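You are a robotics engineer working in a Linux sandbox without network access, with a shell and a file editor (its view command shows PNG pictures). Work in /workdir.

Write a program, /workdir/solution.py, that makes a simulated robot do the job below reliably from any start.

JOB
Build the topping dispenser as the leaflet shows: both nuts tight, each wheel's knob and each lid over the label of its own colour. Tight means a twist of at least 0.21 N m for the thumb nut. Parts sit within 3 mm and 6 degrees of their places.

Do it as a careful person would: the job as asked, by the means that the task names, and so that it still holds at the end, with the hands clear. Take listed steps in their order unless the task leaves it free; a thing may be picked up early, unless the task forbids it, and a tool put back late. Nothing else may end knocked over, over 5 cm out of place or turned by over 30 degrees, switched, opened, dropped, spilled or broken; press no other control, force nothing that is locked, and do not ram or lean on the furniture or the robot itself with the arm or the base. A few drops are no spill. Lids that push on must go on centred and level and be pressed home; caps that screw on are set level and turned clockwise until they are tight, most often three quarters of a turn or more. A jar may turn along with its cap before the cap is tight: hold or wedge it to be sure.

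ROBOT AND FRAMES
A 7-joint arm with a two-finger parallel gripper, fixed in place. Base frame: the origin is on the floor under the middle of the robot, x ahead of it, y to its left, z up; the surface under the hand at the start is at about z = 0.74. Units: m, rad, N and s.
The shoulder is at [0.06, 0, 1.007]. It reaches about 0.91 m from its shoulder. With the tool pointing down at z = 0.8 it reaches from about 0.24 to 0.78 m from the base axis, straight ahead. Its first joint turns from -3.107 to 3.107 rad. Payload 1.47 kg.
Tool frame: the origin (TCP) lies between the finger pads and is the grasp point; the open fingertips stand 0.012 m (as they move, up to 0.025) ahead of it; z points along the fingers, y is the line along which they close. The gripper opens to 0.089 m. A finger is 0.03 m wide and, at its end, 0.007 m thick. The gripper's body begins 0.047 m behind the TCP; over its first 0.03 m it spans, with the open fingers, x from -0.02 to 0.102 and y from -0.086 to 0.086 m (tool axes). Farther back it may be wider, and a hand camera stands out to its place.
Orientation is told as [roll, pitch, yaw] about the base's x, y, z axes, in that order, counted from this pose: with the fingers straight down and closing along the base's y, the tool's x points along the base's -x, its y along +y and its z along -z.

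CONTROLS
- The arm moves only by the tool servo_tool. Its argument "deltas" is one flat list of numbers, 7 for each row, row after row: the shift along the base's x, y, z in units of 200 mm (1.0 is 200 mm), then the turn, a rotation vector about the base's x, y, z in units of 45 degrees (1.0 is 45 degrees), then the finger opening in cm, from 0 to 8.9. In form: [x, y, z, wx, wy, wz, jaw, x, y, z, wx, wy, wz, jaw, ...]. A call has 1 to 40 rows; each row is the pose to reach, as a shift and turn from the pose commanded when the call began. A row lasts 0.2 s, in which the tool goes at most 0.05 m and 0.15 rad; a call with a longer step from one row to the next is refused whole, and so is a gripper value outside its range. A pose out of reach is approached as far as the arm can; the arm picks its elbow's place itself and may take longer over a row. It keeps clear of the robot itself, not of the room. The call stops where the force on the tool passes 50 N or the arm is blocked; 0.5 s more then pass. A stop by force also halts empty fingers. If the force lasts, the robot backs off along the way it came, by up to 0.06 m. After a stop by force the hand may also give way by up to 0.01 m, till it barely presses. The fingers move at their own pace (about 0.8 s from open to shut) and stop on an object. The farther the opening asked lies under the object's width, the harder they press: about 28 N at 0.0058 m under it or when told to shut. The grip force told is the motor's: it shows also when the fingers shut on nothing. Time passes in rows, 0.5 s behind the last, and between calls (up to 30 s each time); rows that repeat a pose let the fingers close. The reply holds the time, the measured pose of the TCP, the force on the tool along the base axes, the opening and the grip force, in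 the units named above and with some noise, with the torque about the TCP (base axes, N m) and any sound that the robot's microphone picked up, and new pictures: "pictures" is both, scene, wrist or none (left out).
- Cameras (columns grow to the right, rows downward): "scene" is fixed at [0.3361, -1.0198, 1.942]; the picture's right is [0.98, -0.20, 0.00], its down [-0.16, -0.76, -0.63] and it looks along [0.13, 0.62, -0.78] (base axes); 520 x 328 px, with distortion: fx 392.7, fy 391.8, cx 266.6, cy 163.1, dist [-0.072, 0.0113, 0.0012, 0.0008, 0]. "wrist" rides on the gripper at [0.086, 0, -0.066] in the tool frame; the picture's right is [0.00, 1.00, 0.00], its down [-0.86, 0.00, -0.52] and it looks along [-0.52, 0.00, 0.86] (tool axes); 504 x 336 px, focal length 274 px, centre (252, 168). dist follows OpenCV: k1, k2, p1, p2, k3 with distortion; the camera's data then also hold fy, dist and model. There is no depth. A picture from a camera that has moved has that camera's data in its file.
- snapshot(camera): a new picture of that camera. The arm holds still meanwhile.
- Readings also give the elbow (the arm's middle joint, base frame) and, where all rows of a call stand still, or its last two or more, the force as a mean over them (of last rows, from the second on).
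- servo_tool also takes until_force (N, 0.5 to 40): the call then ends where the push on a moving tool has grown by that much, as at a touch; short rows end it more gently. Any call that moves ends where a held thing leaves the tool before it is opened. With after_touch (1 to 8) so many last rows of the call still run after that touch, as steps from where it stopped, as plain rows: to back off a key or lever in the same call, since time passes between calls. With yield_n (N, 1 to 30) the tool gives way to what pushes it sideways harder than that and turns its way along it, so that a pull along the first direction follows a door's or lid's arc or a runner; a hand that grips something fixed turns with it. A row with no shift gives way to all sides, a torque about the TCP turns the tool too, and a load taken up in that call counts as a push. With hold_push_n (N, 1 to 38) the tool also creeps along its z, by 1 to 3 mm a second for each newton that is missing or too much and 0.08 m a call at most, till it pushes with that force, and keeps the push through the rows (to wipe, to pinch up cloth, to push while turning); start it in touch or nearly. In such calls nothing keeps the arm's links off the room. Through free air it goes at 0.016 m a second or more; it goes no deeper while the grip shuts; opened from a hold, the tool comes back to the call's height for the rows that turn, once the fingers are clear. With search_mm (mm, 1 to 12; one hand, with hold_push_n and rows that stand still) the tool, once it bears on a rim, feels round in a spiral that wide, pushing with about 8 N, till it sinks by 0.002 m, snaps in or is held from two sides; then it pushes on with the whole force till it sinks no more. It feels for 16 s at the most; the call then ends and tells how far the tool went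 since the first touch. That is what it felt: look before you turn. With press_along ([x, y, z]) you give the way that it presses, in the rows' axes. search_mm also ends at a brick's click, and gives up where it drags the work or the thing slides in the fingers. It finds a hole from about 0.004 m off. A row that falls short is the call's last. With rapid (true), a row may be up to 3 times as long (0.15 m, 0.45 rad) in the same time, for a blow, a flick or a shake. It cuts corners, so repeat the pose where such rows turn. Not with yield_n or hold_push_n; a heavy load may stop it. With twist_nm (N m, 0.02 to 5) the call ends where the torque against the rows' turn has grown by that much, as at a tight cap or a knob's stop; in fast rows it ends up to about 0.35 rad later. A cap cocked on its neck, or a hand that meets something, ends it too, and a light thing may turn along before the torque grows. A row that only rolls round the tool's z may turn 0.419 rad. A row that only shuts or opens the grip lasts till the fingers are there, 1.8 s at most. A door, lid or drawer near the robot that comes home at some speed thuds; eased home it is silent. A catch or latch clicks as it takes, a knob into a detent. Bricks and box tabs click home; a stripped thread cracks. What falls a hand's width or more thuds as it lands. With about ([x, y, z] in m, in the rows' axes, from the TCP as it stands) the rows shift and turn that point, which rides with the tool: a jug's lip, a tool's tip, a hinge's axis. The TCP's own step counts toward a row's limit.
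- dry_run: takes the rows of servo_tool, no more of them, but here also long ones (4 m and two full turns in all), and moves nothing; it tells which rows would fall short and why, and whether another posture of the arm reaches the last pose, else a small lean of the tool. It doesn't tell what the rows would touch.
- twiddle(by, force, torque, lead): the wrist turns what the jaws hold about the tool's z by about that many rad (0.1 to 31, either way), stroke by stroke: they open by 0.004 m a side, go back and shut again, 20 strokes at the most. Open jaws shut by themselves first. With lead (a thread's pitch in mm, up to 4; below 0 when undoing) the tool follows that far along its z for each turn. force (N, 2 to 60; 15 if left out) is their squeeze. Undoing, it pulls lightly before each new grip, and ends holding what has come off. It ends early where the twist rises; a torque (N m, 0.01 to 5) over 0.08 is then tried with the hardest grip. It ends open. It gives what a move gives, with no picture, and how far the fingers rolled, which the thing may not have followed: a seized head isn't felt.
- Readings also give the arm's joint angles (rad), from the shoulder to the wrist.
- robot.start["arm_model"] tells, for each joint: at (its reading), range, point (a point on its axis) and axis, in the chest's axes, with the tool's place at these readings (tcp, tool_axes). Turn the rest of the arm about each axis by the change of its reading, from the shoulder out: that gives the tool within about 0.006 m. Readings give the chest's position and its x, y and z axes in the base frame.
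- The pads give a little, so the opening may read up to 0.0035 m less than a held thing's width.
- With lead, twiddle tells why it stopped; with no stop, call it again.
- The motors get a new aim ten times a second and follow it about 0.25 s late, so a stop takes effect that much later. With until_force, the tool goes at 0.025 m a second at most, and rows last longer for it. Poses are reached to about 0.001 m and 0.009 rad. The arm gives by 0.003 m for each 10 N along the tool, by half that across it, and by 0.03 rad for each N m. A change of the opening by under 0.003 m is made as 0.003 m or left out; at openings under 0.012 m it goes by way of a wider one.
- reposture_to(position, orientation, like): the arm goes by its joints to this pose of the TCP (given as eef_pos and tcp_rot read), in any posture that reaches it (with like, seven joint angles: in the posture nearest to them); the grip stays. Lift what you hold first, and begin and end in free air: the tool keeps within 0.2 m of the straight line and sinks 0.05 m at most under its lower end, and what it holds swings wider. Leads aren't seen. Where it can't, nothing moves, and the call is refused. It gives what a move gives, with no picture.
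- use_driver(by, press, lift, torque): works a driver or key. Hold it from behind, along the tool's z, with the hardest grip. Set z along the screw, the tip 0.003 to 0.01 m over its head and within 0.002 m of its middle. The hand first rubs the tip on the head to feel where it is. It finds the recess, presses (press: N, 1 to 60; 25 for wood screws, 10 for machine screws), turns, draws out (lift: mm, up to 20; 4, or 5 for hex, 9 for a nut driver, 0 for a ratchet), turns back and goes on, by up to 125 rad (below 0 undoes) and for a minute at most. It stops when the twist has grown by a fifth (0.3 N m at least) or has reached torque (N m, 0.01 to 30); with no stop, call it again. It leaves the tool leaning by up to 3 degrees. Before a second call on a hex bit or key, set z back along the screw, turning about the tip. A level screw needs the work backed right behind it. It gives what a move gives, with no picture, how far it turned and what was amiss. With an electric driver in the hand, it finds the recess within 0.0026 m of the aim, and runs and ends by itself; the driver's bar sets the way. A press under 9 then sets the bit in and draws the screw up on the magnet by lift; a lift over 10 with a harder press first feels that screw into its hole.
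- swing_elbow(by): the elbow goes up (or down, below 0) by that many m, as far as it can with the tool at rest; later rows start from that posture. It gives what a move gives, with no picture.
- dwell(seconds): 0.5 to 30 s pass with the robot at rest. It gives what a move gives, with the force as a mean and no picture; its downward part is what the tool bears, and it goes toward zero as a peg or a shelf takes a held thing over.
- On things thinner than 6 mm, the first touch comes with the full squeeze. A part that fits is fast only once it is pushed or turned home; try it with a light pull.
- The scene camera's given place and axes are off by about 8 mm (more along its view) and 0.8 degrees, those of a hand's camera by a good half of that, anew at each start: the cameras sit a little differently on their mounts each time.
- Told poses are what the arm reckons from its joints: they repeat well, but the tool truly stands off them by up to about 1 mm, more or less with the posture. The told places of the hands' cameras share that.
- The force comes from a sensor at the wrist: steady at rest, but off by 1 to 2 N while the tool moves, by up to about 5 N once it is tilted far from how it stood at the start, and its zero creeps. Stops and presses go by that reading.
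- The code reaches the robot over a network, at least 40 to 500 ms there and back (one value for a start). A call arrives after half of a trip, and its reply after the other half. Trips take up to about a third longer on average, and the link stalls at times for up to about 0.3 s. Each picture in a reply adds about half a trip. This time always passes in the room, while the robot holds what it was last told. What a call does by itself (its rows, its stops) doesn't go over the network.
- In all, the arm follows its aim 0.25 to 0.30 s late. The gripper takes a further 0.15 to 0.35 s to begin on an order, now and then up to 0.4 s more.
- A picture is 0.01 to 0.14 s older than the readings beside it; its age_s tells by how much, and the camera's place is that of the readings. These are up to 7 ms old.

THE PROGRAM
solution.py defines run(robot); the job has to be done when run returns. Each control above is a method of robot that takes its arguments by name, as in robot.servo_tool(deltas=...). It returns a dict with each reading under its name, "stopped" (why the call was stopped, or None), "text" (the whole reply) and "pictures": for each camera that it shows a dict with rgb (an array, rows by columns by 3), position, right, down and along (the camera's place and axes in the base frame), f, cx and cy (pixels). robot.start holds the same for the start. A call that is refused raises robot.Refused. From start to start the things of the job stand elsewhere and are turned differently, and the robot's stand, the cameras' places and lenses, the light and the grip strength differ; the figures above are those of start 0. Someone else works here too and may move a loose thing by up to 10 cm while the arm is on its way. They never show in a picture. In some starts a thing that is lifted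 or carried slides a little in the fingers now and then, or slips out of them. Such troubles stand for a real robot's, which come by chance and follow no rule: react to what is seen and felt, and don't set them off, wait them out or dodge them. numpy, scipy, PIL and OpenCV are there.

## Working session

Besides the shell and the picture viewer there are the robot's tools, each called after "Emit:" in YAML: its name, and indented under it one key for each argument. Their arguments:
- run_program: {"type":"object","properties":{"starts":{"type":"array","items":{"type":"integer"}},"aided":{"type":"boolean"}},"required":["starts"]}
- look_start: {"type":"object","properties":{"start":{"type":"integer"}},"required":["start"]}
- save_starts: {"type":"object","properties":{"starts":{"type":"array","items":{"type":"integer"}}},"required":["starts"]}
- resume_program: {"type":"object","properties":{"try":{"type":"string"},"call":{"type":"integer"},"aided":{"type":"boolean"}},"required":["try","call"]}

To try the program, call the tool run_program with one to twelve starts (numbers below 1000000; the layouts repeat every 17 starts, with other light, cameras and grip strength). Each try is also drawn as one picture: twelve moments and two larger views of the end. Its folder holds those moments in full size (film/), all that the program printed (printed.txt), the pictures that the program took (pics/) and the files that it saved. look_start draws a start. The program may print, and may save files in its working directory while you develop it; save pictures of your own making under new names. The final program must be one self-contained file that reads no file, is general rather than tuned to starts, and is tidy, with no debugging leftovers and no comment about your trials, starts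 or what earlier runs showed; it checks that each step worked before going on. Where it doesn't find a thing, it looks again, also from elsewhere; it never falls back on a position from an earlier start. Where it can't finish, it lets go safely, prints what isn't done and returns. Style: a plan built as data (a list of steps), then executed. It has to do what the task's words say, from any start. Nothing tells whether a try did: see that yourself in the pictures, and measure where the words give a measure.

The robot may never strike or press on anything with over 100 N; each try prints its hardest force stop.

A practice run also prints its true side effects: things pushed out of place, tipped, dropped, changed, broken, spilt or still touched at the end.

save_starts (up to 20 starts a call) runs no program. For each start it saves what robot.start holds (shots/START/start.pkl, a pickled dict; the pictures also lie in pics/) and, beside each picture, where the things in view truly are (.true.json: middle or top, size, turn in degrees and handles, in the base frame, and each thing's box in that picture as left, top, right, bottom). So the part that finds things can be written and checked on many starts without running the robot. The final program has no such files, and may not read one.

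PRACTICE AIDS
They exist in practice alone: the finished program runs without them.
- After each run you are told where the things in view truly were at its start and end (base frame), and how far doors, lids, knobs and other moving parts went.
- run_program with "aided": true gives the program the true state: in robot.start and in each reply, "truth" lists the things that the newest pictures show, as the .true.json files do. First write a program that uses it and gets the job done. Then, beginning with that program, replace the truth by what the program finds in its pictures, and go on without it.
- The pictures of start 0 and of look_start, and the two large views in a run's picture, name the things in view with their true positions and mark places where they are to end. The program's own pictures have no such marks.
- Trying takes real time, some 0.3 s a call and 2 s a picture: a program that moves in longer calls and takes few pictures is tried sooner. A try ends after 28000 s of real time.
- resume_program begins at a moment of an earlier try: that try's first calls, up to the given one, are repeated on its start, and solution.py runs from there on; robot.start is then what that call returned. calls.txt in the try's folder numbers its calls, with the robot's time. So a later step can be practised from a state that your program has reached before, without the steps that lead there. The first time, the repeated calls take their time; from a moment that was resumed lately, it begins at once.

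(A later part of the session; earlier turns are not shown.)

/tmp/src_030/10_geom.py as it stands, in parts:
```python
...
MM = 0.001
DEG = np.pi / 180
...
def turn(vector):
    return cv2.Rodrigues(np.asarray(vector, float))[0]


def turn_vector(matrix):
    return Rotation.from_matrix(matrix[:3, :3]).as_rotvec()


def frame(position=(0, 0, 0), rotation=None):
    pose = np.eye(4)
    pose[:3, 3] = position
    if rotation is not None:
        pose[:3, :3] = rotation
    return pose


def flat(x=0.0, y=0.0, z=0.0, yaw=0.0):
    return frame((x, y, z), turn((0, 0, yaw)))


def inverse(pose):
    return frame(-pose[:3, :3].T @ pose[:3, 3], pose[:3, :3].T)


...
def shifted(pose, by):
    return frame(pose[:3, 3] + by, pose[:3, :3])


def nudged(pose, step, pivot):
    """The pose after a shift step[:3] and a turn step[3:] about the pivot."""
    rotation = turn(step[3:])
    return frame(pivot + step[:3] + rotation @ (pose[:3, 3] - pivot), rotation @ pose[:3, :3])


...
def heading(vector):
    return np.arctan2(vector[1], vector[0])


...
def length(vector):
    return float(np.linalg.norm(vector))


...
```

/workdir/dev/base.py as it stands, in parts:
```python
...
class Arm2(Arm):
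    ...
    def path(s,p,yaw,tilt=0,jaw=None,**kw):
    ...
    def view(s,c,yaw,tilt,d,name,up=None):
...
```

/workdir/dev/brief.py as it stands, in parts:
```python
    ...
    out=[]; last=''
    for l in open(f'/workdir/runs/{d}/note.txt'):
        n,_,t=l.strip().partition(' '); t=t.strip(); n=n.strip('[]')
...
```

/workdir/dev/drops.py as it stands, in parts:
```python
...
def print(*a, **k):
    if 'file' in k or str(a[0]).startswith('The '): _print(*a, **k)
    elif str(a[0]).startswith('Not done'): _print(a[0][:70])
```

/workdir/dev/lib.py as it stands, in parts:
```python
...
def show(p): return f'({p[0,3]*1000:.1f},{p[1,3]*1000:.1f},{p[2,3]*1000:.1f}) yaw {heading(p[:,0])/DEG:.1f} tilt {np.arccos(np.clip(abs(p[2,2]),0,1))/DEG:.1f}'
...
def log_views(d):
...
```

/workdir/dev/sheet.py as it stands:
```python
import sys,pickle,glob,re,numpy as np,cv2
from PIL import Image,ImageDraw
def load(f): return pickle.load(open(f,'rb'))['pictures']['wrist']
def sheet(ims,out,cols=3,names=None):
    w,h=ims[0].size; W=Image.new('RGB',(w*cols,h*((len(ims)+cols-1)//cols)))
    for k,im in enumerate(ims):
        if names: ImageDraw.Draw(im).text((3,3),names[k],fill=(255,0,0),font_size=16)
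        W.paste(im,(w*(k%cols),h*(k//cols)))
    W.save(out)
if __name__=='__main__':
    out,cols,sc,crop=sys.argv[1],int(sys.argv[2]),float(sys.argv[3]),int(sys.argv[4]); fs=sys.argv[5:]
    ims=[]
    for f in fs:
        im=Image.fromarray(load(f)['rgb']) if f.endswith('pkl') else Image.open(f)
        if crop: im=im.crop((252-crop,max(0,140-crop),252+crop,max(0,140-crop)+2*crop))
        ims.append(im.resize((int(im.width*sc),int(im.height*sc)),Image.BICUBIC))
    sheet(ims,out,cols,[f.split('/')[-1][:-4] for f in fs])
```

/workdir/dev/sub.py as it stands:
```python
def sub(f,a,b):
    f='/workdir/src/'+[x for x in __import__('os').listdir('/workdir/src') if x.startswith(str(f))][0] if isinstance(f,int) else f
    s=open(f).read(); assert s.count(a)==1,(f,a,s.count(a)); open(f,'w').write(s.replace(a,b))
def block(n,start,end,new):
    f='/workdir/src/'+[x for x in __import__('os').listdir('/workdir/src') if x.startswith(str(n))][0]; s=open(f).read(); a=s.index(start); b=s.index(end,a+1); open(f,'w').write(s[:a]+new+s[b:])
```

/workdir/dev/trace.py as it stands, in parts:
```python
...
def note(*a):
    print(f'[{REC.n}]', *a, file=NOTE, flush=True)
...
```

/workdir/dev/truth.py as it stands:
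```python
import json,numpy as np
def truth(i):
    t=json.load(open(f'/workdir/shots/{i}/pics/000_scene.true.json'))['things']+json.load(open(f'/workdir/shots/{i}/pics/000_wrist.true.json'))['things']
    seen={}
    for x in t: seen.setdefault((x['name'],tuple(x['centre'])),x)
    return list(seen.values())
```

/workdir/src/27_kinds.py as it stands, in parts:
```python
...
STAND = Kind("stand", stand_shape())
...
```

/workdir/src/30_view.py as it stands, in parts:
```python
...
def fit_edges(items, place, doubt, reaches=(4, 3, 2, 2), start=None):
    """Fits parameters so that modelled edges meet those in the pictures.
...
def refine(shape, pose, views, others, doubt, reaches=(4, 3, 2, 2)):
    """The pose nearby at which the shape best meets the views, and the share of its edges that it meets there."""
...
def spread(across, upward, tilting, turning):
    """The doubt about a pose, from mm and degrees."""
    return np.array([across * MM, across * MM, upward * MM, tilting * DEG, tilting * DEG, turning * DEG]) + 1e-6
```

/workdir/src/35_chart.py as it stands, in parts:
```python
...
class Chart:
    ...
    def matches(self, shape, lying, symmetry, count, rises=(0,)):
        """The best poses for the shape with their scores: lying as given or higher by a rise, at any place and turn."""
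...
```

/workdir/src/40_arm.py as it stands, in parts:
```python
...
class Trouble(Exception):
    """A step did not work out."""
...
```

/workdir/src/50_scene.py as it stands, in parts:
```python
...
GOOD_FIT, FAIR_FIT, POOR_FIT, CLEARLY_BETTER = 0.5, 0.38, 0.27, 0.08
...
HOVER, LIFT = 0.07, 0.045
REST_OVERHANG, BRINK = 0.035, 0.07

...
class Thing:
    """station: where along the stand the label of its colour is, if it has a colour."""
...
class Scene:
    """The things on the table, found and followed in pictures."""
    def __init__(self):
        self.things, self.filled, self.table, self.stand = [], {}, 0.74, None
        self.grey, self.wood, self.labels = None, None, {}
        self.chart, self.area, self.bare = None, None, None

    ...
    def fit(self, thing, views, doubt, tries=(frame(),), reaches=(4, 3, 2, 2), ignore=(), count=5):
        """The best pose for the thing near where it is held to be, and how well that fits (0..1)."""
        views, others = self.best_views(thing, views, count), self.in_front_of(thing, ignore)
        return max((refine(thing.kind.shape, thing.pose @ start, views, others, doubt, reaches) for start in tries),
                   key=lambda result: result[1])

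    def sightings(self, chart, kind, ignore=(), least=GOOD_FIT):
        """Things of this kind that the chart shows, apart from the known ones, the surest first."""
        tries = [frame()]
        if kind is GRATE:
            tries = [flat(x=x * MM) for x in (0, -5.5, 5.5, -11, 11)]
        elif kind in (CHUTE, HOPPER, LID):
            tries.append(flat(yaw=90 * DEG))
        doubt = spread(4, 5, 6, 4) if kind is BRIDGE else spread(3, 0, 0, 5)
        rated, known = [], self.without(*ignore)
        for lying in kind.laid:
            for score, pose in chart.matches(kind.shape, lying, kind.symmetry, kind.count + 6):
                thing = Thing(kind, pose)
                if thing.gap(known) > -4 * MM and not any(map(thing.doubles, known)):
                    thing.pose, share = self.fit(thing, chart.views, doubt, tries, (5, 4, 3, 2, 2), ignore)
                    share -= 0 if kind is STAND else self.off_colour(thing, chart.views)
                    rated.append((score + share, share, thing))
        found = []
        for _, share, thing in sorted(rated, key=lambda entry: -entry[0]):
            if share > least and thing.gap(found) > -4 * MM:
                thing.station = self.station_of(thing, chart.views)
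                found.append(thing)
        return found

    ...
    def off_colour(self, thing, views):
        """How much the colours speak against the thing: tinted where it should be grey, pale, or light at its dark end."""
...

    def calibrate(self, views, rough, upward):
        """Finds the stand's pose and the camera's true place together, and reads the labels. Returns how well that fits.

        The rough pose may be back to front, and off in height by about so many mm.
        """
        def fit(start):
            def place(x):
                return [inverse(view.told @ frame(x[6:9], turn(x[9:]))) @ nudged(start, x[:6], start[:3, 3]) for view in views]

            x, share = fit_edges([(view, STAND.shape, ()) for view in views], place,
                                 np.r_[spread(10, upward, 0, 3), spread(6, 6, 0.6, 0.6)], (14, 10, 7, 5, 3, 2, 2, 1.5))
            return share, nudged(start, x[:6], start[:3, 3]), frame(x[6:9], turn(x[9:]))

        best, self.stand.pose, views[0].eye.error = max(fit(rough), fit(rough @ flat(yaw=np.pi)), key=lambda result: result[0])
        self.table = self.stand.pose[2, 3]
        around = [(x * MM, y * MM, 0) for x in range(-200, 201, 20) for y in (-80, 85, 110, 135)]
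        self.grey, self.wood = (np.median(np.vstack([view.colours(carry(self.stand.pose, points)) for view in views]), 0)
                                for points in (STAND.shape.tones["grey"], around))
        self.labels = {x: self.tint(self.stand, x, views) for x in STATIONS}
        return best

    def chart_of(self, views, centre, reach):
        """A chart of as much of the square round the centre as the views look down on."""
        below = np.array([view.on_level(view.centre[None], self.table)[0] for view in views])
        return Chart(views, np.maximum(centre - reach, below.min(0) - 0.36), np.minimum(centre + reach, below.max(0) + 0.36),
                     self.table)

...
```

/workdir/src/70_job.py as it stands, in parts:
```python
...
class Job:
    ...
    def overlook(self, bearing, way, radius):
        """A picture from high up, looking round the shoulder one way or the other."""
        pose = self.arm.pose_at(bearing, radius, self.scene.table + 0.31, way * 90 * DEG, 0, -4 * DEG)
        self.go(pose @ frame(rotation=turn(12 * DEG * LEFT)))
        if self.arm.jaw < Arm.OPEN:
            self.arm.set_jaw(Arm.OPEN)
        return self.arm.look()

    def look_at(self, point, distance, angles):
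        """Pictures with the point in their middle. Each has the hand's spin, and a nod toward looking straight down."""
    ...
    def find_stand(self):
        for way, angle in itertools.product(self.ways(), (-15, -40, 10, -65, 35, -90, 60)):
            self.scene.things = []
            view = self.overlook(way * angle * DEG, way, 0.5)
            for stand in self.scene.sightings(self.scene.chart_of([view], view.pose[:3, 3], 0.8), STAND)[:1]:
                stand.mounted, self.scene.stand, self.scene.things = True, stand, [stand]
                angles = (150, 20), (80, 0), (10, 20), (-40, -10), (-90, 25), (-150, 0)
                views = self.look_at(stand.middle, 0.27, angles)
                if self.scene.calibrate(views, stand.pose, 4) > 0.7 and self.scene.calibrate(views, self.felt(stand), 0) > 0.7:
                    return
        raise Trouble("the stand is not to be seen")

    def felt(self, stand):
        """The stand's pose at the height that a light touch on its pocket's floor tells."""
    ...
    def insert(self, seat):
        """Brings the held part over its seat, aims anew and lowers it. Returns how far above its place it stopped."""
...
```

```bash
cd /workdir && grep -n "STAND\b" src/27_kinds.py; sed -n '/^def stand_shape/,/^$/p' src/25_parts.py; cat > /tmp/t.py <<'EOF'
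import sys; sys.path.insert(0,'/workdir/dev')
from lib import *
L,eye,V=log_views('034_start803')
for v in V:
    if v.n not in (6,10,22,26,54): continue
    sc=Scene(); ch=sc.chart_of([v],v.pose[:3,3],.8)
    M=sorted(ch.matches(STAND.shape,STAND.laid[0],STAND.symmetry,7),key=lambda m:-m[0])
    for score,pose in M+[(0,flat(.448,-.3236,.74,-93*DEG))]:
        t=Thing(STAND,pose)
        print(v.n,round(score,2),show(pose),[(lambda r:(round(float(r[1]),2),round(r[0][2,3]*1000)))(sc.fit(t,[v],d,[frame()],re)) for d,re in ((spread(3,0,0,5),(5,4,3,2,2)),(spread(6,10,1,4),(5,4,3,2,2)),(spread(10,10,1,4),(14,10,7,5,3,2,2)))])
EOF
OMP_NUM_THREADS=1 python /tmp/t.py
```

```text
107:STAND = Kind("stand", stand_shape())
def stand_shape():
    shape = Shape().rectangle(336, 124, 14, corner=9).block(336, 124, 0, 14).bulk(336, 124, 0, 14)
    shape.rectangle(244, 60, 17, y=MIDLINE, weight=0.1).tone("grey", (-160, -125, 125, 160), (-45, 50), 14)
    for x in STATIONS:
        shape.rectangle(68, 24, 14.2, x=x, y=-44).tone(x, (x - 31, x - 10, x + 10, x + 31), (-53, -35), 14.2)
    for x in POSTS:
        shape.rod((x, MIDLINE, 17), (x, MIDLINE, 100), 10).circle((x, MIDLINE, 100), 10, weight=0.5)
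        shape.rod((x, MIDLINE, 100), (x, MIDLINE, 121), 4, weight=0.5)
        shape.bulk(20, 20, 14, 100, x, MIDLINE).bulk(8, 8, 100, 122, x, MIDLINE)
    return shape

6 0.24 (446.8,-331.5,740.0) yaw 88.0 tilt 0.0 [(0.44, 740), (0.49, 746), (0.48, 730)]
6 0.22 (446.8,-371.5,740.0) yaw 88.0 tilt 0.0 [(0.44, 740), (0.45, 739), (0.48, 734)]
6 0.21 (449.3,-276.5,740.0) yaw 88.0 tilt 0.0 [(0.39, 740), (0.42, 745), (0.42, 732)]
6 0.2 (446.8,-351.5,740.0) yaw 88.0 tilt 0.0 [(0.4, 740), (0.46, 732), (0.47, 731)]
6 0.19 (449.3,-304.0,740.0) yaw 88.0 tilt 0.0 [(0.37, 740), (0.39, 734), (0.4, 733)]
6 0.19 (536.8,-326.5,740.0) yaw -91.2 tilt 0.0 [(0.37, 740), (0.38, 734), (0.38, 733)]
6 0.18 (539.3,-279.0,740.0) yaw -91.2 tilt 0.0 [(0.35, 740), (0.35, 739), (0.35, 732)]
6 0 (448.0,-323.6,740.0) yaw -93.0 tilt 0.0 [(0.58, 740), (0.87, 731), (0.87, 731)]
10 0.21 (164.7,-327.3,740.0) yaw 86.3 tilt 0.0 [(0.36, 740), (0.37, 738), (0.37, 738)]
10 0.2 (242.2,-467.3,740.0) yaw -94.5 tilt 0.0 [(0.34, 740), (0.34, 741), (0.34, 738)]
10 0.19 (239.7,-499.8,740.0) yaw -96.1 tilt 0.0 [(0.31, 740), (0.33, 735), (0.34, 735)]
10 0.19 (237.2,-534.8,740.0) yaw -96.1 tilt 0.0 [(0.33, 740), (0.35, 733), (0.35, 725)]
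10 0.19 (169.7,-257.3,740.0) yaw 84.7 tilt 0.0 [(0.35, 740), (0.36, 744), (0.31, 731)]
10 0.18 (174.7,-194.8,740.0) yaw 84.7 tilt 0.0 [(0.34, 740), (0.35, 743), (0.33, 734)]
10 0.18 (237.2,-519.8,740.0) yaw -96.1 tilt 0.0 [(0.31, 740), (0.33, 736), (0.35, 725)]
10 0 (448.0,-323.6,740.0) yaw -93.0 tilt 0.0 [(0.61, 740), (0.68, 731), (0.9, 729)]
22 0.23 (460.3,-317.7,740.0) yaw 89.6 tilt 0.0 [(0.46, 740), (0.47, 739), (0.49, 741)]
22 0.19 (460.3,-362.7,740.0) yaw 89.6 tilt 0.0 [(0.38, 740), (0.39, 741), (0.35, 748)]
22 0.18 (462.8,-270.2,740.0) yaw 89.6 tilt 0.0 [(0.31, 740), (0.32, 743), (0.37, 745)]
22 0.17 (460.3,-292.7,740.0) yaw 88.0 tilt 0.0 [(0.31, 740), (0.42, 746), (0.47, 748)]
22 0.17 (550.3,-312.7,740.0) yaw -91.2 tilt 0.0 [(0.33, 740), (0.33, 738), (0.33, 740)]
22 0.16 (552.8,-280.2,740.0) yaw -92.9 tilt 0.0 [(0.3, 740), (0.31, 735), (0.3, 717)]
22 0.16 (460.3,-342.7,740.0) yaw 89.6 tilt 0.0 [(0.37, 740), (0.37, 738), (0.38, 738)]
22 0 (448.0,-323.6,740.0) yaw -93.0 tilt 0.0 [(0.5, 740), (0.53, 747), (0.89, 731)]
26 0.24 (457.4,-327.1,740.0) yaw 88.0 tilt 0.0 [(0.41, 740), (0.5, 747), (0.46, 729)]
26 0.23 (454.9,-372.1,740.0) yaw 88.0 tilt 0.0 [(0.4, 740), (0.42, 736), (0.41, 737)]
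26 0.22 (457.4,-317.1,740.0) yaw 88.0 tilt 0.0 [(0.41, 740), (0.47, 730), (0.49, 728)]
26 0.22 (457.4,-299.6,740.0) yaw 88.0 tilt 0.0 [(0.34, 740), (0.39, 747), (0.49, 728)]
26 0.21 (457.4,-342.1,740.0) yaw 88.0 tilt 0.0 [(0.39, 740), (0.39, 736), (0.39, 735)]
26 0.21 (457.4,-289.6,740.0) yaw 88.0 tilt 0.0 [(0.37, 740), (0.41, 746), (0.43, 730)]
26 0.21 (459.9,-274.6,740.0) yaw 88.0 tilt 0.0 [(0.37, 740), (0.41, 730), (0.41, 730)]
26 0 (448.0,-323.6,740.0) yaw -93.0 tilt 0.0 [(0.53, 740), (0.89, 729), (0.89, 729)]
54 0.22 (164.3,-326.3,740.0) yaw 86.3 tilt 0.0 [(0.35, 740), (0.36, 738), (0.36, 738)]
54 0.2 (239.3,-498.8,740.0) yaw -96.1 tilt 0.0 [(0.33, 740), (0.31, 736), (0.34, 734)]
54 0.2 (441.8,-321.3,740.0) yaw 88.0 tilt 0.0 [(0.58, 740), (0.61, 743), (0.64, 728)]
54 0.2 (236.8,-533.8,740.0) yaw -96.1 tilt 0.0 [(0.32, 740), (0.34, 734), (0.35, 725)]
54 0.2 (244.3,-451.3,740.0) yaw -94.5 tilt 0.0 [(0.32, 740), (0.33, 737), (0.35, 735)]
54 0.19 (169.3,-256.3,740.0) yaw 86.3 tilt 0.0 [(0.35, 740), (0.33, 736), (0.32, 731)]
54 0.19 (246.8,-413.8,740.0) yaw -94.5 tilt 0.0 [(0.28, 740), (0.28, 742), (0.29, 730)]
54 0 (448.0,-323.6,740.0) yaw -93.0 tilt 0.0 [(0.59, 740), (0.65, 732), (0.88, 729)]
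```

```bash
cd /workdir && grep -h " cal " runs/0[123]*/note.txt | python -c "
import sys,re,numpy as np
R=[]
for l in sys.stdin:
    m=re.findall(r'-?\d+\.?\d*',l); R.append([float(x) for x in m[1:11]])
R=np.array(R); np.set_printoptions(precision=2,suppress=True,linewidth=200)
R=R[R[:,0]>.7];print(len(R)); print(R.min(0)); print(R.max(0)); print(R.std(0))"
cp -r src /tmp/src_034
python - <<'EOF'
import sys; sys.path.insert(0,'dev')
from sub import *
sub(50,'''    def calibrate(self, views, rough, upward):''','''    def spot_stand(self, view):
        """Starts afresh and looks for the stand, which seems higher or lower till the camera's true place is known."""
        self.things, self.table, view.eye.error = [], TABLE_HEIGHT, frame()
        matches = self.chart_of([view], view.pose[:3, 3], 0.8).matches(STAND.shape, frame(), 1, 3, np.arange(-18, 19, 6) * MM)
        pose, share = max((refine(STAND.shape, pose, [view], (), spread(10, 10, 1, 4), (14, 10, 7, 5, 3, 2, 2))
                           for _, pose in matches), key=lambda result: result[1], default=(None, 0))
        if share > GOOD_FIT + CLEARLY_BETTER:
            self.stand = Thing(STAND, flat(*pose[:2, 3], self.table, heading(pose[:, 0])), mounted=True)
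            self.things = [self.stand]
        return bool(self.things)

    def calibrate(self, views, rough, upward):''')
sub(50,"[], {}, 0.74, None","[], {}, TABLE_HEIGHT, None")
sub(50,"REST_OVERHANG, BRINK = 0.035, 0.07","TABLE_HEIGHT, REST_OVERHANG, BRINK = 0.74, 0.035, 0.07")
sub(50,"share -= 0 if kind is STAND else self.off_colour(thing, chart.views)","share -= self.off_colour(thing, chart.views)")
block(70,"            self.scene.things = []\n            view = self.overlook(way * angle",'        raise Trouble("the stand is not to be seen")','''            if self.scene.spot_stand(self.overlook(way * angle * DEG, way, 0.5)):
                stand = self.scene.stand
                views = self.look_at(stand.middle, 0.27, ((150, 20), (80, 0), (10, 20), (-40, -10), (-90, 25), (-150, 0)))
                if self.scene.calibrate(views, stand.pose, 4) > 0.7 and self.scene.calibrate(views, self.felt(stand), 0) > 0.7:
                    return
''')
EOF
sed -n '/def find_stand/,/def felt/p' src/70_job.py; cat dev/sub.py
```

```text
192
[   0.8   -7.2   -6.6  -13.1   -0.6   -0.5   -0.7  342.5 -383.3  738. ]
[  0.9   6.6   6.7  13.1   0.4   0.8   0.7 593.  288.9 741.6]
[  0.02   2.94   2.39   5.72   0.24   0.26   0.31  69.24 156.66   0.55]
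    def find_stand(self):
        for way, angle in itertools.product(self.ways(), (-15, -40, 10, -65, 35, -90, 60)):
            if self.scene.spot_stand(self.overlook(way * angle * DEG, way, 0.5)):
                stand = self.scene.stand
                views = self.look_at(stand.middle, 0.27, ((150, 20), (80, 0), (10, 20), (-40, -10), (-90, 25), (-150, 0)))
                if self.scene.calibrate(views, stand.pose, 4) > 0.7 and self.scene.calibrate(views, self.felt(stand), 0) > 0.7:
                    return
        raise Trouble("the stand is not to be seen")

    def felt(self, stand):
def sub(f,a,b):
    f='/workdir/src/'+[x for x in __import__('os').listdir('/workdir/src') if x.startswith(str(f))][0] if isinstance(f,int) else f
    s=open(f).read(); assert s.count(a)==1,(f,a,s.count(a)); open(f,'w').write(s.replace(a,b))
def block(n,start,end,new):
    f='/workdir/src/'+[x for x in __import__('os').listdir('/workdir/src') if x.startswith(str(n))][0]; s=open(f).read(); a=s.index(start); b=s.index(end,a+1); open(f,'w').write(s[:a]+new+s[b:])
```

```bash
cd /workdir && cat > dev/t_spot.py <<'EOF'
"""first sighting of the stand + calibration on recorded tries, camera error forced to +-E mm along the view"""
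import sys; sys.path.insert(0,'/workdir/dev')
from lib import *
import os
part,parts,E=int(sys.argv[1]),int(sys.argv[2]),float(sys.argv[3])
D=[d.split('/')[-2] for d in sorted(glob.glob('/workdir/runs/0[23][346]_*/note.txt')) if os.path.exists(d.replace('note.txt','log.pkl'))]
rng=np.random.default_rng(part)
for d in D[part::parts]:
    cal=[l for l in open(f'/workdir/runs/{d}/note.txt') if ' cal ' in l]
    if len(cal)<2: continue
    n0=int(re.findall(r'\d+',cal[0])[0]); m=[float(x) for x in re.findall(r'-?\d+\.?\d*',cal[-1])]
    true=flat(*np.array(m[8:11])*MM,m[11]*DEG); err=np.array(m[2:5])*MM
    try: L,eye,V=log_views(d)
    except Exception as e: continue
    V=[v for v in V if v.n<=n0]; del L
    if E:
        want=np.r_[rng.normal(0,5,2),E*rng.choice([-1,1])]*MM
        for v in V: v.told=v.told@frame(err-want)
    out=[]; t=time.time(); last=None
    for v in V[:-6][-8:]:
        sc=Scene()
        if sc.spot_stand(v):
            e=inverse(true)@sc.stand.pose; out.append(f'{length(e[:2,3])*1000:.0f}mm/{heading(e[:,0])/DEG:.0f}'); last=sc
        else: out.append('-')
    t=(time.time()-t)/len(out)
    if last:
        s=last.calibrate(V[-6:],last.stand.pose,4); e=inverse(true)@last.stand.pose
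        out.append(f'cal {s:.2f} {np.round(e[:3,3]*1000,1)}')
    print(d,round(err[2]*1000),*out,f'{t:.1f}s',flush=True)
EOF
export OMP_NUM_THREADS=1; (python dev/t_spot.py 0 2 0 > /tmp/s0.txt 2>&1 &  python dev/t_spot.py 1 2 18 > /tmp/s1.txt 2>&1; wait); cat /tmp/s0.txt | cut -c1-100; echo; cat /tmp/s1.txt| cut -c1-100
```

```text
023_start307 -7 5mm/-0 cal 0.81 [ 0.  -0.  -0.9] 1.7s
023_start310 9 - 4mm/0 cal 0.89 [ 0.   0.  -0.3] 1.6s
023_start313 -3 7mm/-0 cal 0.88 [ 0.   0.  -0.7] 1.8s
023_start316 -4 3mm/0 cal 0.86 [ 0.  0. -0.] 1.4s
023_start318 -3 - 1.6s
023_start320 -6 7mm/-0 cal 0.88 [ 0.  -0.  -0.1] 1.6s
026_start401 3 - - 1mm/-0 cal 0.90 [-0.  -0.  -0.4] 1.6s
026_start403 7 5mm/0 cal 0.89 [ 0.  -0.   0.3] 1.6s
026_start405 0 2mm/-0 cal 0.86 [ 0.  -0.  -0.5] 1.7s
026_start407 -7 1mm/-1 cal 0.89 [-0. -0. -0.] 1.7s
026_start409 1 4mm/0 cal 0.87 [ 0.1  0.  -0.4] 1.6s
026_start411 12 4mm/0 4mm/0 5mm/0 - - - - 5mm/0 cal 0.87 [ 0.   0.  -0.7] 1.6s
033_start701 -12 - - 1mm/0 cal 0.87 [-0.  -0.  -0.3] 1.5s
033_start703 -8 3mm/0 3mm/-0 2mm/0 cal 0.85 [ 0.  -0.1 -0.5] 1.5s
033_start707 9 4mm/0 cal 0.89 [-0.   0.  -0.1] 1.5s
033_start711 -11 2mm/1 1mm/1 cal 0.84 [-0.  -0.  -0.3] 1.5s
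033_start713 7 9mm/-1 cal 0.52 [-2.   1.2 -9.8] 1.6s
033_start715 -9 10mm/-0 - cal 0.85 [-0.  -0.  -0.2] 1.7s
034_start801 -6 6mm/-0 5mm/-1 cal 0.87 [ 0.1 -0.1 -0.5] 1.8s
034_start804 11 11mm/1 cal 0.41 [-0.4 -3.1  0.4] 1.6s
034_start807 -3 3mm/0 cal 0.83 [-0.   0.  -0.3] 1.6s
034_start809 -6 5mm/0 cal 0.88 [-0.  -0.  -0.4] 1.5s
034_start812 -5 - 2mm/-0 cal 0.84 [ 0.  -0.1 -0.7] 1.4s
034_start815 1 6mm/0 cal 0.85 [-0.  -0.  -0.6] 1.7s

023_start309 6 4mm/-0 cal 0.88 [ 0.  -0.1 -0.6] 1.7s
023_start312 -6 8mm/0 cal 0.54 [-2.4  2.4 -8.8] 1.6s
023_start315 -3 9mm/0 cal 0.89 [ 0.  -0.  -0.2] 1.6s
023_start317 0 7mm/0 cal 0.88 [ 0.  -0.  -0.4] 1.6s
023_start319 -3 - 11mm/0 cal 0.44 [2.1 5.7 1.3] 1.6s
023_start322 1 6mm/0 cal 0.89 [-0.  -0.   0.3] 2.0s
026_start400 -7 6mm/-0 7mm/-0 cal 0.80 [-0. -0. -1.] 1.6s
026_start402 -10 9mm/-0 cal 0.87 [-0.   0.  -0.1] 1.7s
026_start404 -4 - 8mm/0 cal 0.88 [-0.  -0.  -0.4] 1.5s
026_start406 -2 19mm/1 cal 0.31 [14.2  4.9  1. ] 1.7s
026_start408 11 13mm/-1 - - - - 8mm/-1 - 11mm/-1 cal 0.38 [ 0.1  6.4 -1.8] 1.5s
026_start410 -12 7mm/0 6mm/1 cal 0.87 [-0.  -0.  -0.5] 1.7s
033_start700 -7 17mm/1 cal 0.44 [11.4 -8.4 14.6] 1.6s
033_start702 -1 15mm/-0 cal 0.36 [ 0.5 -9.7 -7. ] 1.6s
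033_start704 -2 8mm/0 cal 0.89 [-0.   0.  -0.2] 1.6s
033_start710 -4 - 8mm/0 cal 0.84 [ 0.  -0.  -0.7] 1.5s
033_start712 -4 3mm/-0 cal 0.87 [-0.  -0.  -0.4] 1.6s
033_start714 5 6mm/0 cal 0.85 [ 0.1  0.  -0.4] 1.7s
034_start800 -8 9mm/1 cal 0.86 [ 0.  -0.  -0.7] 1.6s
034_start803 -9 - 2mm/1 - 3mm/1 - 5mm/1 - 3mm/1 cal 0.85 [ 0.  -0.1 -0.6] 1.7s
034_start806 7 6mm/-0 cal 0.89 [-0.  -0.   0.2] 1.7s
034_start808 -3 7mm/-1 cal 0.87 [0.  0.  0.4] 1.5s
034_start810 -4 10mm/-1 cal 0.85 [-0.  -0.  -0.9] 1.7s
034_start813 -7 9mm/-0 cal 0.48 [ 1.7  3.  -6.2] 1.5s
```

```bash
cd /workdir && sed -n '/^def fit_edges/,/^def /p' src/30_view.py | head -50; python - <<'EOF'
import sys; sys.path.insert(0,'dev')
from sub import *
block(50,"    def spot_stand(self, view):","        self.table = self.stand.pose[2, 3]\n",'''    def seeming_stand(self, view):
        """The stand's pose as a view tells it, or None. It seems higher or lower till the camera's true place is known."""
        matches = self.chart_of([view], view.pose[:3, 3], 0.8).matches(STAND.shape, frame(), 1, 3, np.arange(-18, 19, 6) * MM)
        pose, share = max((refine(STAND.shape, pose, [view], (), spread(10, 10, 1, 4), (14, 10, 7, 5, 3, 2, 2))
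                           for _, pose in matches), key=lambda result: result[1], default=(None, 0))
        return pose if share > GOOD_FIT + CLEARLY_BETTER else None

    def spot_stand(self, views):
        """Starts afresh, with rough places of the stand and the camera that the views agree on. Returns whether any shows it."""
        self.things, self.table, views[0].eye.error = [], TABLE_HEIGHT, frame()
        seen = [(view.told, pose) for view, pose in zip(views, map(self.seeming_stand, views)) if pose is not None]
        if seen:
            first = flat(*seen[0][1][:2, 3], self.table, heading(seen[0][1][:, 0]))
            x, y, *error = np.linalg.pinv(np.vstack([np.c_[np.eye(3, 2), -camera[:3, :3]] for camera, _ in seen]), 0.05) \\
                @ np.hstack([(pose - first)[:3, 3] for _, pose in seen])
            self.stand, views[0].eye.error = Thing(STAND, shifted(first, np.r_[x, y, 0]), mounted=True), frame(error)
            self.things.append(self.stand)
        return bool(seen)

    def calibrate(self, views, rough, upward):
        """Finds the stand's pose and the camera's true place together, and reads the labels. Returns whether that fits well.

        The rough pose may be off in height by about so many mm.
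        """
        def place(x):
            return [inverse(view.told @ frame(x[6:9], turn(x[9:]))) @ nudged(rough, x[:6], rough[:3, 3]) for view in views]

        eye, doubt = views[0].eye, np.r_[spread(10, upward, 0, 3), spread(6, 6, 0.6, 0.6)]
        x, share = fit_edges([(view, STAND.shape, ()) for view in views], place, doubt, (7, 5, 4, 3, 2, 2, 1.5),
                             np.r_[np.zeros(6), eye.error[:3, 3], turn_vector(eye.error)])
        self.stand.pose, eye.error = nudged(rough, x[:6], rough[:3, 3]), frame(x[6:9], turn(x[9:]))
''')
sub(50,"        return best\n\n    def chart_of","        return share > 0.7\n\n    def chart_of")
sub(50,'''            x, y, *error = np.linalg.pinv(np.vstack([np.c_[np.eye(3, 2), -camera[:3, :3]] for camera, _ in seen]), 0.05) \\
                @ np.hstack([(pose - first)[:3, 3] for _, pose in seen])
''','''            rates = np.vstack([np.c_[np.eye(3, 2), -camera[:3, :3]] for camera, _ in seen])
            x, y, *error = np.linalg.pinv(rates, 0.05) @ np.hstack([(pose - first)[:3, 3] for _, pose in seen])
''')
block(70,"            if self.scene.spot_stand(self.overlook",'        raise Trouble("the stand is not to be seen")','''            if self.scene.spot_stand([self.overlook(way * angle * DEG, way, 0.5)]):
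                angles = (150, 20), (80, 0), (10, 20), (-40, -10), (-90, 25), (-150, 0)
                views = self.look_at(self.scene.stand.middle, 0.27, angles)
                if (self.scene.spot_stand(views) and self.scene.calibrate(views, self.scene.stand.pose, 4)
                        and self.scene.calibrate(views, self.felt(self.scene.stand), 0)):
                    return
''')
sub('/workdir/dev/t_spot.py',"if sc.spot_stand(v):","if sc.spot_stand([v]):")
sub('/workdir/dev/t_spot.py',"    if last:\n        s=last.calibrate(V[-6:],last.stand.pose,4); e=inverse(true)@last.stand.pose\n        out.append(f'cal {s:.2f} {np.round(e[:3,3]*1000,1)}')",
"""    last=Scene()
    if last.spot_stand(V[-6:]):
        r=length((inverse(true)@last.stand.pose)[:2,3])*1000
        s=last.calibrate(V[-6:],last.stand.pose,4); e=inverse(true)@last.stand.pose
        out.append(f'| rough {r:.1f} cal {s} {np.round(e[:3,3]*1000,1)} {heading(e[:,0])/DEG:.1f}')""")
EOF
export OMP_NUM_THREADS=1; (python dev/t_spot.py 0 2 0 > /tmp/s0.txt 2>&1 &  python dev/t_spot.py 1 2 18 > /tmp/s1.txt 2>&1; wait); cat /tmp/s0.txt | sed 's/^[0-9]*_start\([0-9]*\).*|/\1/' | cut -c1-100; echo; cat /tmp/s1.txt| sed 's/^[0-9]*_start\([0-9]*\).*|/\1/' | cut -c1-100
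```

```text
def fit_edges(items, place, doubt, reaches=(4, 3, 2, 2), start=None):
    """Fits parameters so that modelled edges meet those in the pictures.

    items: (view, shape, others); place(x) gives each item's pose in its camera; doubt: the spread
    expected of each parameter. Returns x and the share of the edges that were met.
    """
    doubt = np.asarray(doubt, float)
    x = np.zeros(len(doubt)) if start is None else np.array(start, float)
    share = 0.0
    for reach in reaches:
        traces = [Trace(view, shape, pose, others, reach) for (view, shape, others), pose in zip(items, place(x))]
        weights = np.concatenate([trace.weights for trace in traces])
        if len(weights) < 8:
            return x, 0.0
        offsets, clear = np.hstack([trace.nearest_edges(0.6 * reach) for trace in traces])
        slopes = np.array([np.concatenate([trace.moved(pose) for trace, pose in zip(traces, place(x + step))])
                           for step in np.diag(doubt * 1e-3)]).T * 1e3
        step = np.zeros(len(x))
        for width in np.linspace(reach, max(reach / 4, 0.5), 4):
            trust = 0.3 * weights * clear / (1 + ((offsets - slopes @ step) / width) ** 2) ** 2
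            normal = slopes.T @ (slopes * trust[:, None]) + np.eye(len(x))
            step = np.linalg.solve(normal, slopes.T @ (trust * offsets) - x / doubt)
        x = x + step * doubt
        share = np.average(clear * np.exp(-0.5 * ((offsets - slopes @ step) / 0.8) ** 2), weights=weights + 1e-9)
    return x, share


def refine(shape, pose, views, others, doubt, reaches=(4, 3, 2, 2)):
307 rough 0.1 cal True [ 0.  -0.  -0.9] -0.1 2.0s
310 rough 0.1 cal True [ 0.   0.  -0.3] 0.0 1.9s
313 rough 0.1 cal True [ 0.   0.  -0.7] 0.0 1.6s
316 rough 0.1 cal True [ 0.  0. -0.] -0.0 1.5s
318 rough 0.1 cal True [0.  0.  0.6] 0.0 1.5s
320 rough 0.1 cal True [ 0.  -0.  -0.1] 0.0 1.6s
401 rough 0.2 cal True [-0.  -0.  -0.4] -0.0 1.6s
403 rough 0.1 cal True [ 0.  -0.   0.3] -0.0 1.5s
405 rough 0.1 cal True [ 0.  -0.  -0.5] -0.0 1.7s
407 rough 0.1 cal True [-0. -0. -0.] -0.1 1.6s
409 rough 0.1 cal True [ 0.1  0.  -0.5] -0.0 1.6s
411 rough 0.1 cal True [ 0.   0.  -0.7] -0.1 1.6s
701 rough 0.1 cal True [-0.  -0.  -0.3] 0.0 1.6s
703 rough 0.1 cal True [ 0.  -0.1 -0.5] 0.0 1.6s
707 rough 0.1 cal True [-0.   0.  -0.1] -0.0 1.7s
711 rough 0.2 cal True [-0.  -0.  -0.3] -0.0 1.6s
713 rough 0.3 cal True [-0.2 -0.1 -0.1] -0.1 1.5s
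715 rough 0.1 cal True [-0.  -0.  -0.2] 0.0 1.7s
801 rough 0.1 cal True [ 0.1 -0.1 -0.5] -0.5 1.7s
804 rough 0.3 cal True [ 0.  -0.  -0.7] 0.0 1.5s
807 rough 0.1 cal True [-0.   0.  -0.3] -0.0 1.6s
809 rough 0.2 cal True [-0.  -0.  -0.4] 0.0 1.5s
812 rough 0.1 cal True [ 0.  -0.1 -0.7] -0.0 1.4s
815 rough 0.1 cal True [-0.  -0.  -0.6] -0.0 1.6s

309 rough 0.2 cal True [ 0.  -0.1 -0.6] -0.1 1.9s
312 rough 0.1 cal True [-0.   0.   0.1] -0.0 2.0s
315 rough 0.1 cal True [ 0.  -0.  -0.2] 0.0 1.9s
317 rough 0.1 cal True [ 0.  -0.  -0.4] -0.0 1.8s
319 rough 0.1 cal True [ 0.1 -0.  -0.3] -0.0 1.6s
322 rough 0.1 cal True [-0.  -0.   0.3] 0.0 1.6s
400 rough 0.1 cal True [-0. -0. -1.] -0.0 1.6s
402 rough 0.0 cal True [-0.   0.  -0.1] -0.0 1.6s
404 rough 0.1 cal True [-0.  -0.  -0.4] 0.0 1.6s
406 rough 0.1 cal True [-0.  -0.  -0.3] 0.1 1.5s
408 rough 0.0 cal True [-0.   0.   0.2] -0.0 1.6s
410 rough 2.5 cal True [-0.  -0.  -0.5] 0.0 1.6s
700 rough 0.1 cal True [ 0.  -0.  -0.9] -0.1 1.7s
702 rough 0.1 cal True [-0.  -0.   0.1] -0.0 1.9s
704 rough 0.1 cal True [-0.   0.  -0.2] -0.0 1.6s
710 rough 0.1 cal True [ 0.  -0.  -0.7] 0.0 1.5s
712 rough 0.1 cal True [-0.  -0.  -0.4] -0.1 1.7s
714 rough 0.1 cal True [ 0.1  0.  -0.4] -0.0 1.7s
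800 rough 0.1 cal True [ 0.  -0.  -0.7] -0.0 1.6s
803 rough 0.2 cal True [ 0.  -0.1 -0.6] 0.0 1.6s
806 rough 0.3 cal True [-0.  -0.   0.2] 0.1 1.8s
808 rough 0.1 cal True [0.  0.  0.4] -0.0 1.7s
810 rough 0.1 cal True [-0.  -0.  -0.9] -0.1 1.6s
813 rough 0.1 cal True [ 0.  -0.   0.6] 0.1 1.6s
```

```bash
cd /workdir && grep " cal \|felt" runs/034_start801/note.txt; cat > /tmp/t.py <<'EOF'
import sys; sys.path.insert(0,'/workdir/dev')
from lib import *
import lib
L,eye,V=log_views('034_start801')
n0=int(re.findall(r'\d+',[l for l in open('/workdir/runs/034_start801/note.txt') if ' cal ' in l][0])[0])
V=[v for v in V if v.n<=n0][-6:]
sc=Scene(); sc.spot_stand(V)
f=lib.fit_edges
def g(*a,**k):
    r=f(*a,**k); print('share',r[1]); return r
lib.fit_edges=g
for i in range(3):
    sc.calibrate(V,sc.stand.pose,4 if i==0 else 0); print(show(sc.stand.pose),eye.error[:3,3]*1000,turn_vector(eye.error)/DEG)
EOF
OMP_NUM_THREADS=1 python /tmp/t.py; grep -n "" runs/034_start808/note.txt | sed -n '/MOUNT hopper 0/,/MOUNT hopper 80/p' | cut -c1-190 | head -50
```

```text
[18] cal 0.43 [-4.7  2.4 -4.3] [-0.3 -0.2 -0.1] (589.7,-22.7,738.2) yaw -79.3 tilt 0.0
[33] cal 0.87 [-4.1  1.  -5.4] [-0.5 -0.2 -0.5] (592.8,-21.2,738.8) yaw -77.5 tilt 0.0
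[36] felt [-0.  -0.   1.2] [0. 0. 0.]
[36] cal 0.86 [-4.   1.5 -6.2] [-0.5 -0.2 -0.7] (592.9,-21.1,740.0) yaw -77.3 tilt 0.0
share 0.8727252752943032
(592.8,-21.2,739.5) yaw -77.8 tilt 0.0 [-3.547  1.399 -5.93 ] [-0.507 -0.401 -0.19 ]
share 0.8727472952259618
(592.8,-21.2,739.5) yaw -77.8 tilt 0.0 [-3.558  1.4   -5.931] [-0.507 -0.398 -0.194]
share 0.8727432960310926
(592.8,-21.2,739.5) yaw -77.8 tilt 0.0 [-3.558  1.4   -5.931] [-0.507 -0.398 -0.194]
162:[268] MOUNT hopper 0 t 980.0
163:[268]  pick hopper (563.3,405.4,740.2) yaw 164.6 tilt 0.0 cost 0.0 w 0.065 polar [ 0.678  0.646  0.83   0.947 -0.     0.   ]
164:[270]   fit hopper [-0.8 -0.4 -0. ] [ 0.  -0.   0.3] 0.59 | in stand (-268.8,47.9,0.0) yaw -116.7 tilt 0.0
165:[271]   feel short -0.2 [0.3 0.3 0.2] [0.1 0.1 0.3] contact_force: [0.1, 0.2, -0.5]
166:[273]   picked 0.0648 [0.593, 0.698, 0.122, 1.319, -0.087, 1.127, 0.983]
167:[276]   grip hopper [-1.9  0.3  1.6] [-0.1  0.2  0. ] True
168:[276]   disp [ 0.3 -0.8  0. ] [-0. -0.  0.] 0.63
169:[278]   feel short 10.7 [  0.   -0.1 -10.7] [0.  0.2 0.1] contact_force: [0.0, -0.1, 0.1] | stopped in row 5: the force on the tool changed by as much as was asked; the commanded pose no
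170:[279]   !! servo_tool 1016.1 [0.5786, 0.1362, 0.9676] contact_force: [-0.1, -0.5, 0.4] | mean force: [-0.06, -0.34, 6.52] | the tool went since the first touch: [-0.0012, 0.004, -0.0084]
171:[279]   push (20,) {'search_mm': 3.0} [-4.3 -0.1  8.7] [-0.4  1.2  0.1] contact_force: [-0.1, -0.5, 0.4] | mean force: [-0.06, -0.34, 6.52] | the tool went since the first touch: [-0.001
172:[280]   push (20,) {} [-0.1 -1.4  0.3] [ 0.4  0.  -0.1] contact_force: [-6.5, -2.0, 19.5] | mean force: [-4.92, -1.58, 14.79]
173:[280]   INSERTED hopper -2.3
174:[285]   disp [-0.4 -0.   0. ] [ 0.  0. -0.] 0.67
175:[285] TROUBLE the hopper does not sit in its place
176:[285]  RECOVER None (529.6,127.5,1053.9) yaw -78.6 tilt 1.2 0.0739
177:[285]   straighten [0.344, 0.03, -0.07, 1.756, -0.019, 1.363, 1.649]
178:[287]  SEARCH [0.58  0.137 0.928]
179:[305]   review gone [] new [] missing ['hopper']
180:[305]   weigh hopper 51 0.52 [580. 137. 927.] t1 | 0.23 [358. 330. 813.] t162
181:[313]   weigh hopper 51 0.58 [580. 137. 927.] t0 | 0.58 [580. 137. 927.] t0
182:[313]   FOUND hopper None 0.00 [580. 137. 927.] t0
183:[313] MOUNT hopper 0 t 1095.3
184:[313]  pick hopper (579.8,136.7,877.8) yaw -78.6 tilt 0.1 cost 0.0 w 0.065 polar [ 0.257  0.537  0.968 -1.513 -0.002 -0.   ]
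185:[316]   fit hopper [ 0.4  0.6 -0. ] [0.  0.  0.1] 0.56 | in stand (-1.8,10.3,137.6) yaw -0.0 tilt 0.1
186:[317]   feel short -0.0 [0.3 0.1 0. ] [-0.2 -0.   0. ] contact_force: [0.1, 0.1, -0.2]
187:[319]   feel short 0.0 [-0.2 -0.1  0. ] [-0.1 -0.   0. ] contact_force: [0.1, 0.0, -1.3]
188:[319]   picked 0.0648 [-0.244, 0.237, 0.569, 1.656, -0.134, 1.283, -1.422]
189:[321]   grip hopper [-0.  -0.1  0.5] [-0.   0.2 -0.3] True
190:[321]   disp [-0.2  0.3 -0. ] [-0. -0. -0.] 0.58
191:[323]   feel short 3.0 [-0.   0.2 -3. ] [-0.1  0.2 -0.2] contact_force: [0.1, 0.5, -0.1] | stopped in row 5: the force on the tool changed by as much as was asked; the commanded pose now
192:[324]   push (20,) {} [0.1 0.5 0.1] [-0.1 -0.1 -0. ] contact_force: [-6.1, -1.7, 19.8] | mean force: [-4.69, -1.27, 15.21]
193:[324]   INSERTED hopper -1.1
194:[329]   disp [ 0.3 -0.1 -0. ] [-0. -0.  0.] 0.68
195:[329]   CONFIRMED hopper [ 0.2  1.6 -0.7] [ 0.  -0.5  0. ]
196:[329] MOUNT hopper 80 t 1149.5
```

```bash
cd /workdir && ls runs/034_start801 runs/034_start801/film | head -40; cat dev/truth.py | head -20; for k in "crumb tray" grate "bridge plate" chute "paddle wheel" hopper lid "thumb nut"; do grep -h "CONFIRMED $k" runs/034*/note.txt | python -c "
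import sys,re,numpy as np
R=np.array([[float(x) for x in re.findall(r'-?\d+\.?\d*',l)][1:4] for l in sys.stdin]); np.set_printoptions(precision=2,suppress=True)
if len(R): print('$k',len(R),R.mean(0),R.std(0),np.sort(np.hypot(R[:,0],R[:,1]))[-4:])"; done
```

```text
runs/034_start801:
calls.txt
film
film.png
log.pkl
note.txt
pics
printed.txt
solution.py

runs/034_start801/film:
00_0s.png
01_24s.png
02_69s.png
03_94s.png
04_120s.png
05_216s.png
06_281s.png
07_520s.png
08_727s.png
09_904s.png
10_1238s.png
11_1326s.png
import json,numpy as np
def truth(i):
    t=json.load(open(f'/workdir/shots/{i}/pics/000_scene.true.json'))['things']+json.load(open(f'/workdir/shots/{i}/pics/000_wrist.true.json'))['things']
    seen={}
    for x in t: seen.setdefault((x['name'],tuple(x['centre'])),x)
    return list(seen.values())
crumb tray 12 [ 0.05  0.18 -0.1 ] [0.46 0.34 0.45] [0.72 0.73 0.92 1.22]
grate 12 [0.26 0.35 0.61] [0.5  0.45 0.49] [1.04 1.08 1.17 1.2 ]
bridge plate 12 [-0.49  0.53 -0.33] [0.6  0.36 0.45] [1.08 1.2  1.48 1.97]
chute 36 [-0.24  0.28 -0.48] [0.47 0.41 0.29] [1.03 1.26 1.26 1.33]
paddle wheel 36 [0.97 0.42 1.27] [2.27 0.36 0.39] [3.4  3.41 3.6  3.64]
hopper 36 [ 0.26  1.26 -0.33] [0.74 0.46 0.34] [2.14 2.19 2.19 2.33]
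lid 36 [-0.05  1.72  0.67] [0.41 0.33 0.48] [2.21 2.21 2.32 2.35]
thumb nut 24 [-0.33  0.15 -0.45] [0.53 0.26 0.37] [1.1  1.12 1.3  1.36]
```

```bash
cd /workdir && sed -n '/MOUNT hopper 80/,/MOUNT lid -80/p' runs/034_start806/note.txt | cut -c1-210 | head -50
```

```text
[316] MOUNT hopper 80 t 1061.4
[316]  PARK hopper (700.9,404.2,740.2) yaw 5.8 tilt 0.0 to (532.6,406.5,740.2) yaw 40.0 tilt 0.0
[316]  pick hopper (700.9,404.2,740.2) yaw 5.8 tilt 0.0 cost 0.0 w 0.065 polar [ 0.563  0.756  0.833  0.462 -0.117 -0.234]
[318]   fit hopper [ 0.6  0.9 -0. ] [ 0.  -0.   0.1] 0.03 | in stand (-352.0,82.3,-0.0) yaw 103.5 tilt 0.0
[318] TROUBLE the hopper is not where it was
[318]  RECOVER None (690.7,402.0,901.7) yaw 5.9 tilt 14.9 0.0739
[319]   straighten [0.545, 0.897, 0.155, 0.773, -0.262, 1.255, 0.579]
[321]  SEARCH [0.701 0.404 0.789]
[339]   review gone [] new [] missing ['hopper']
[339]   weigh hopper 51 0.72 [751. 478. 789.] t0 | 0.72 [751. 478. 789.] t0
[347]   weigh hopper 54 0.68 [751. 477. 789.] t0 | 0.68 [751. 477. 789.] t0
[347]   FOUND hopper None 0.00 [751. 477. 789.] t0
[347] MOUNT hopper 80 t 1149.2
[347]  PARK hopper (751.4,477.3,740.2) yaw 9.5 tilt 0.0 to (552.6,426.5,740.2) yaw 60.0 tilt 0.0
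[347]  pick hopper (751.4,477.3,740.2) yaw 9.5 tilt 0.0 cost 0.0 w 0.065 polar [ 0.607  0.836  0.835  0.441 -0.298 -0.631]
[349]   fit hopper [-0.2 -0.8 -0. ] [-0.   0.   0.1] 0.71 | in stand (-429.5,122.2,-0.0) yaw 107.3 tilt 0.0
[350]   feel short 0.7 [-0.1  0.3 -0.8] [ 0.2 -0.2 -0.1] contact_force: [-0.4, 1.5, -0.1]
[352]   picked 0.0647 [0.794, 1.033, -0.244, 1.014, -0.279, 0.52, 0.763]
[354]   grip hopper [-0.2 -0.1  1.8] [-0.5  0.1 -0.2] True
[355]   feel short 23.8 [  8.2   0.7 -22.4] [-0.1  0.2 -0. ] contact_force: [-1.2, 1.1, 0.9] | stopped in row 6: the force on the tool changed by as much as was asked; the commanded pose now lies on the row's l
[355] TROUBLE something is in the way where the hopper was to be put down
[355]  RECOVER hopper (546.4,413.6,857.4) yaw 59.8 tilt 40.1 0.0661
[357]   grip hopper [0. 0. 0.] [0. 0. 0.] False
[359]   grip hopper [0. 0. 0.] [0. 0. 0.] False
[360]   feel short 23.7 [  8.5  -1.1 -22.1] [-0.1  0.1 -0.1] contact_force: [-0.9, 1.2, 0.8] | stopped in row 8: the force on the tool changed by as much as was asked; the commanded pose now lies on the row's l
[362]   lowered (625.1,327.2,761.1) yaw -0.0 tilt 0.2
[362]   straighten [1.321, 0.387, -0.782, 2.051, -0.511, 0.262, 1.115]
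[364]  SEARCH [0.633 0.327 0.789]
[382]   review gone [] new [] missing ['hopper']
[382]   weigh hopper 51 0.70 [628. 327. 789.] t0 | 0.70 [628. 327. 789.] t0
[384]   straighten [0.335, 0.744, 0.283, 1.168, -0.201, 1.257, -1.831]
[392]   weigh hopper 57 0.66 [628. 327. 789.] t0 | 0.66 [628. 327. 789.] t0
[392]   FOUND hopper None 0.00 [628. 327. 789.] t0
[392] MOUNT hopper 80 t 1273.6
[392]  pick hopper (628.4,327.3,740.2) yaw 7.3 tilt 0.0 cost 0.0 w 0.065 polar [ 0.522  0.656  0.83  -2.746  0.     0.   ]
[395]   fit hopper [ 0.1  0.1 -0. ] [-0.  -0.   0.1] 0.59 | in stand (-265.3,20.4,-0.0) yaw 105.0 tilt 0.0
[396]   feel short -0.2 [-0.2 -0.1  0.2] [0.2 0.1 0.1] contact_force: [-0.7, 1.0, 0.3]
[398]   picked 0.0647 [0.281, 0.771, 0.377, 1.237, -0.283, 1.185, -2.602]
[402]   grip hopper [-0.8 -0.1  0.9] [-0.3  0.2 -0. ] True
[402]   disp [ 0.3 -0.4 -0. ] [ 0. -0.  0.] 0.49
[404]   feel short 3.4 [-0.1 -0.5 -3.4] [-0.2  0.1  0.3] contact_force: [-0.6, 1.1, 0.1] | stopped in row 5: the force on the tool changed by as much as was asked; the commanded pose now lies on the row's line,
[405]   push (20,) {} [-0.2 -0.2  0.4] [ 0.3 -0.1  0.1] contact_force: [-5.7, 1.2, 18.7] | mean force: [-4.86, 1.46, 14.53]
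[405]   INSERTED hopper -1.0
[410]   disp [-0.3 -0.2  0. ] [ 0. -0.  0.] 0.61
[410]   CONFIRMED hopper [ 0.4  0.5 -0.1] [  0.3  -0.3 179.8]
[410] MOUNT lid -80 t 1344.1
```

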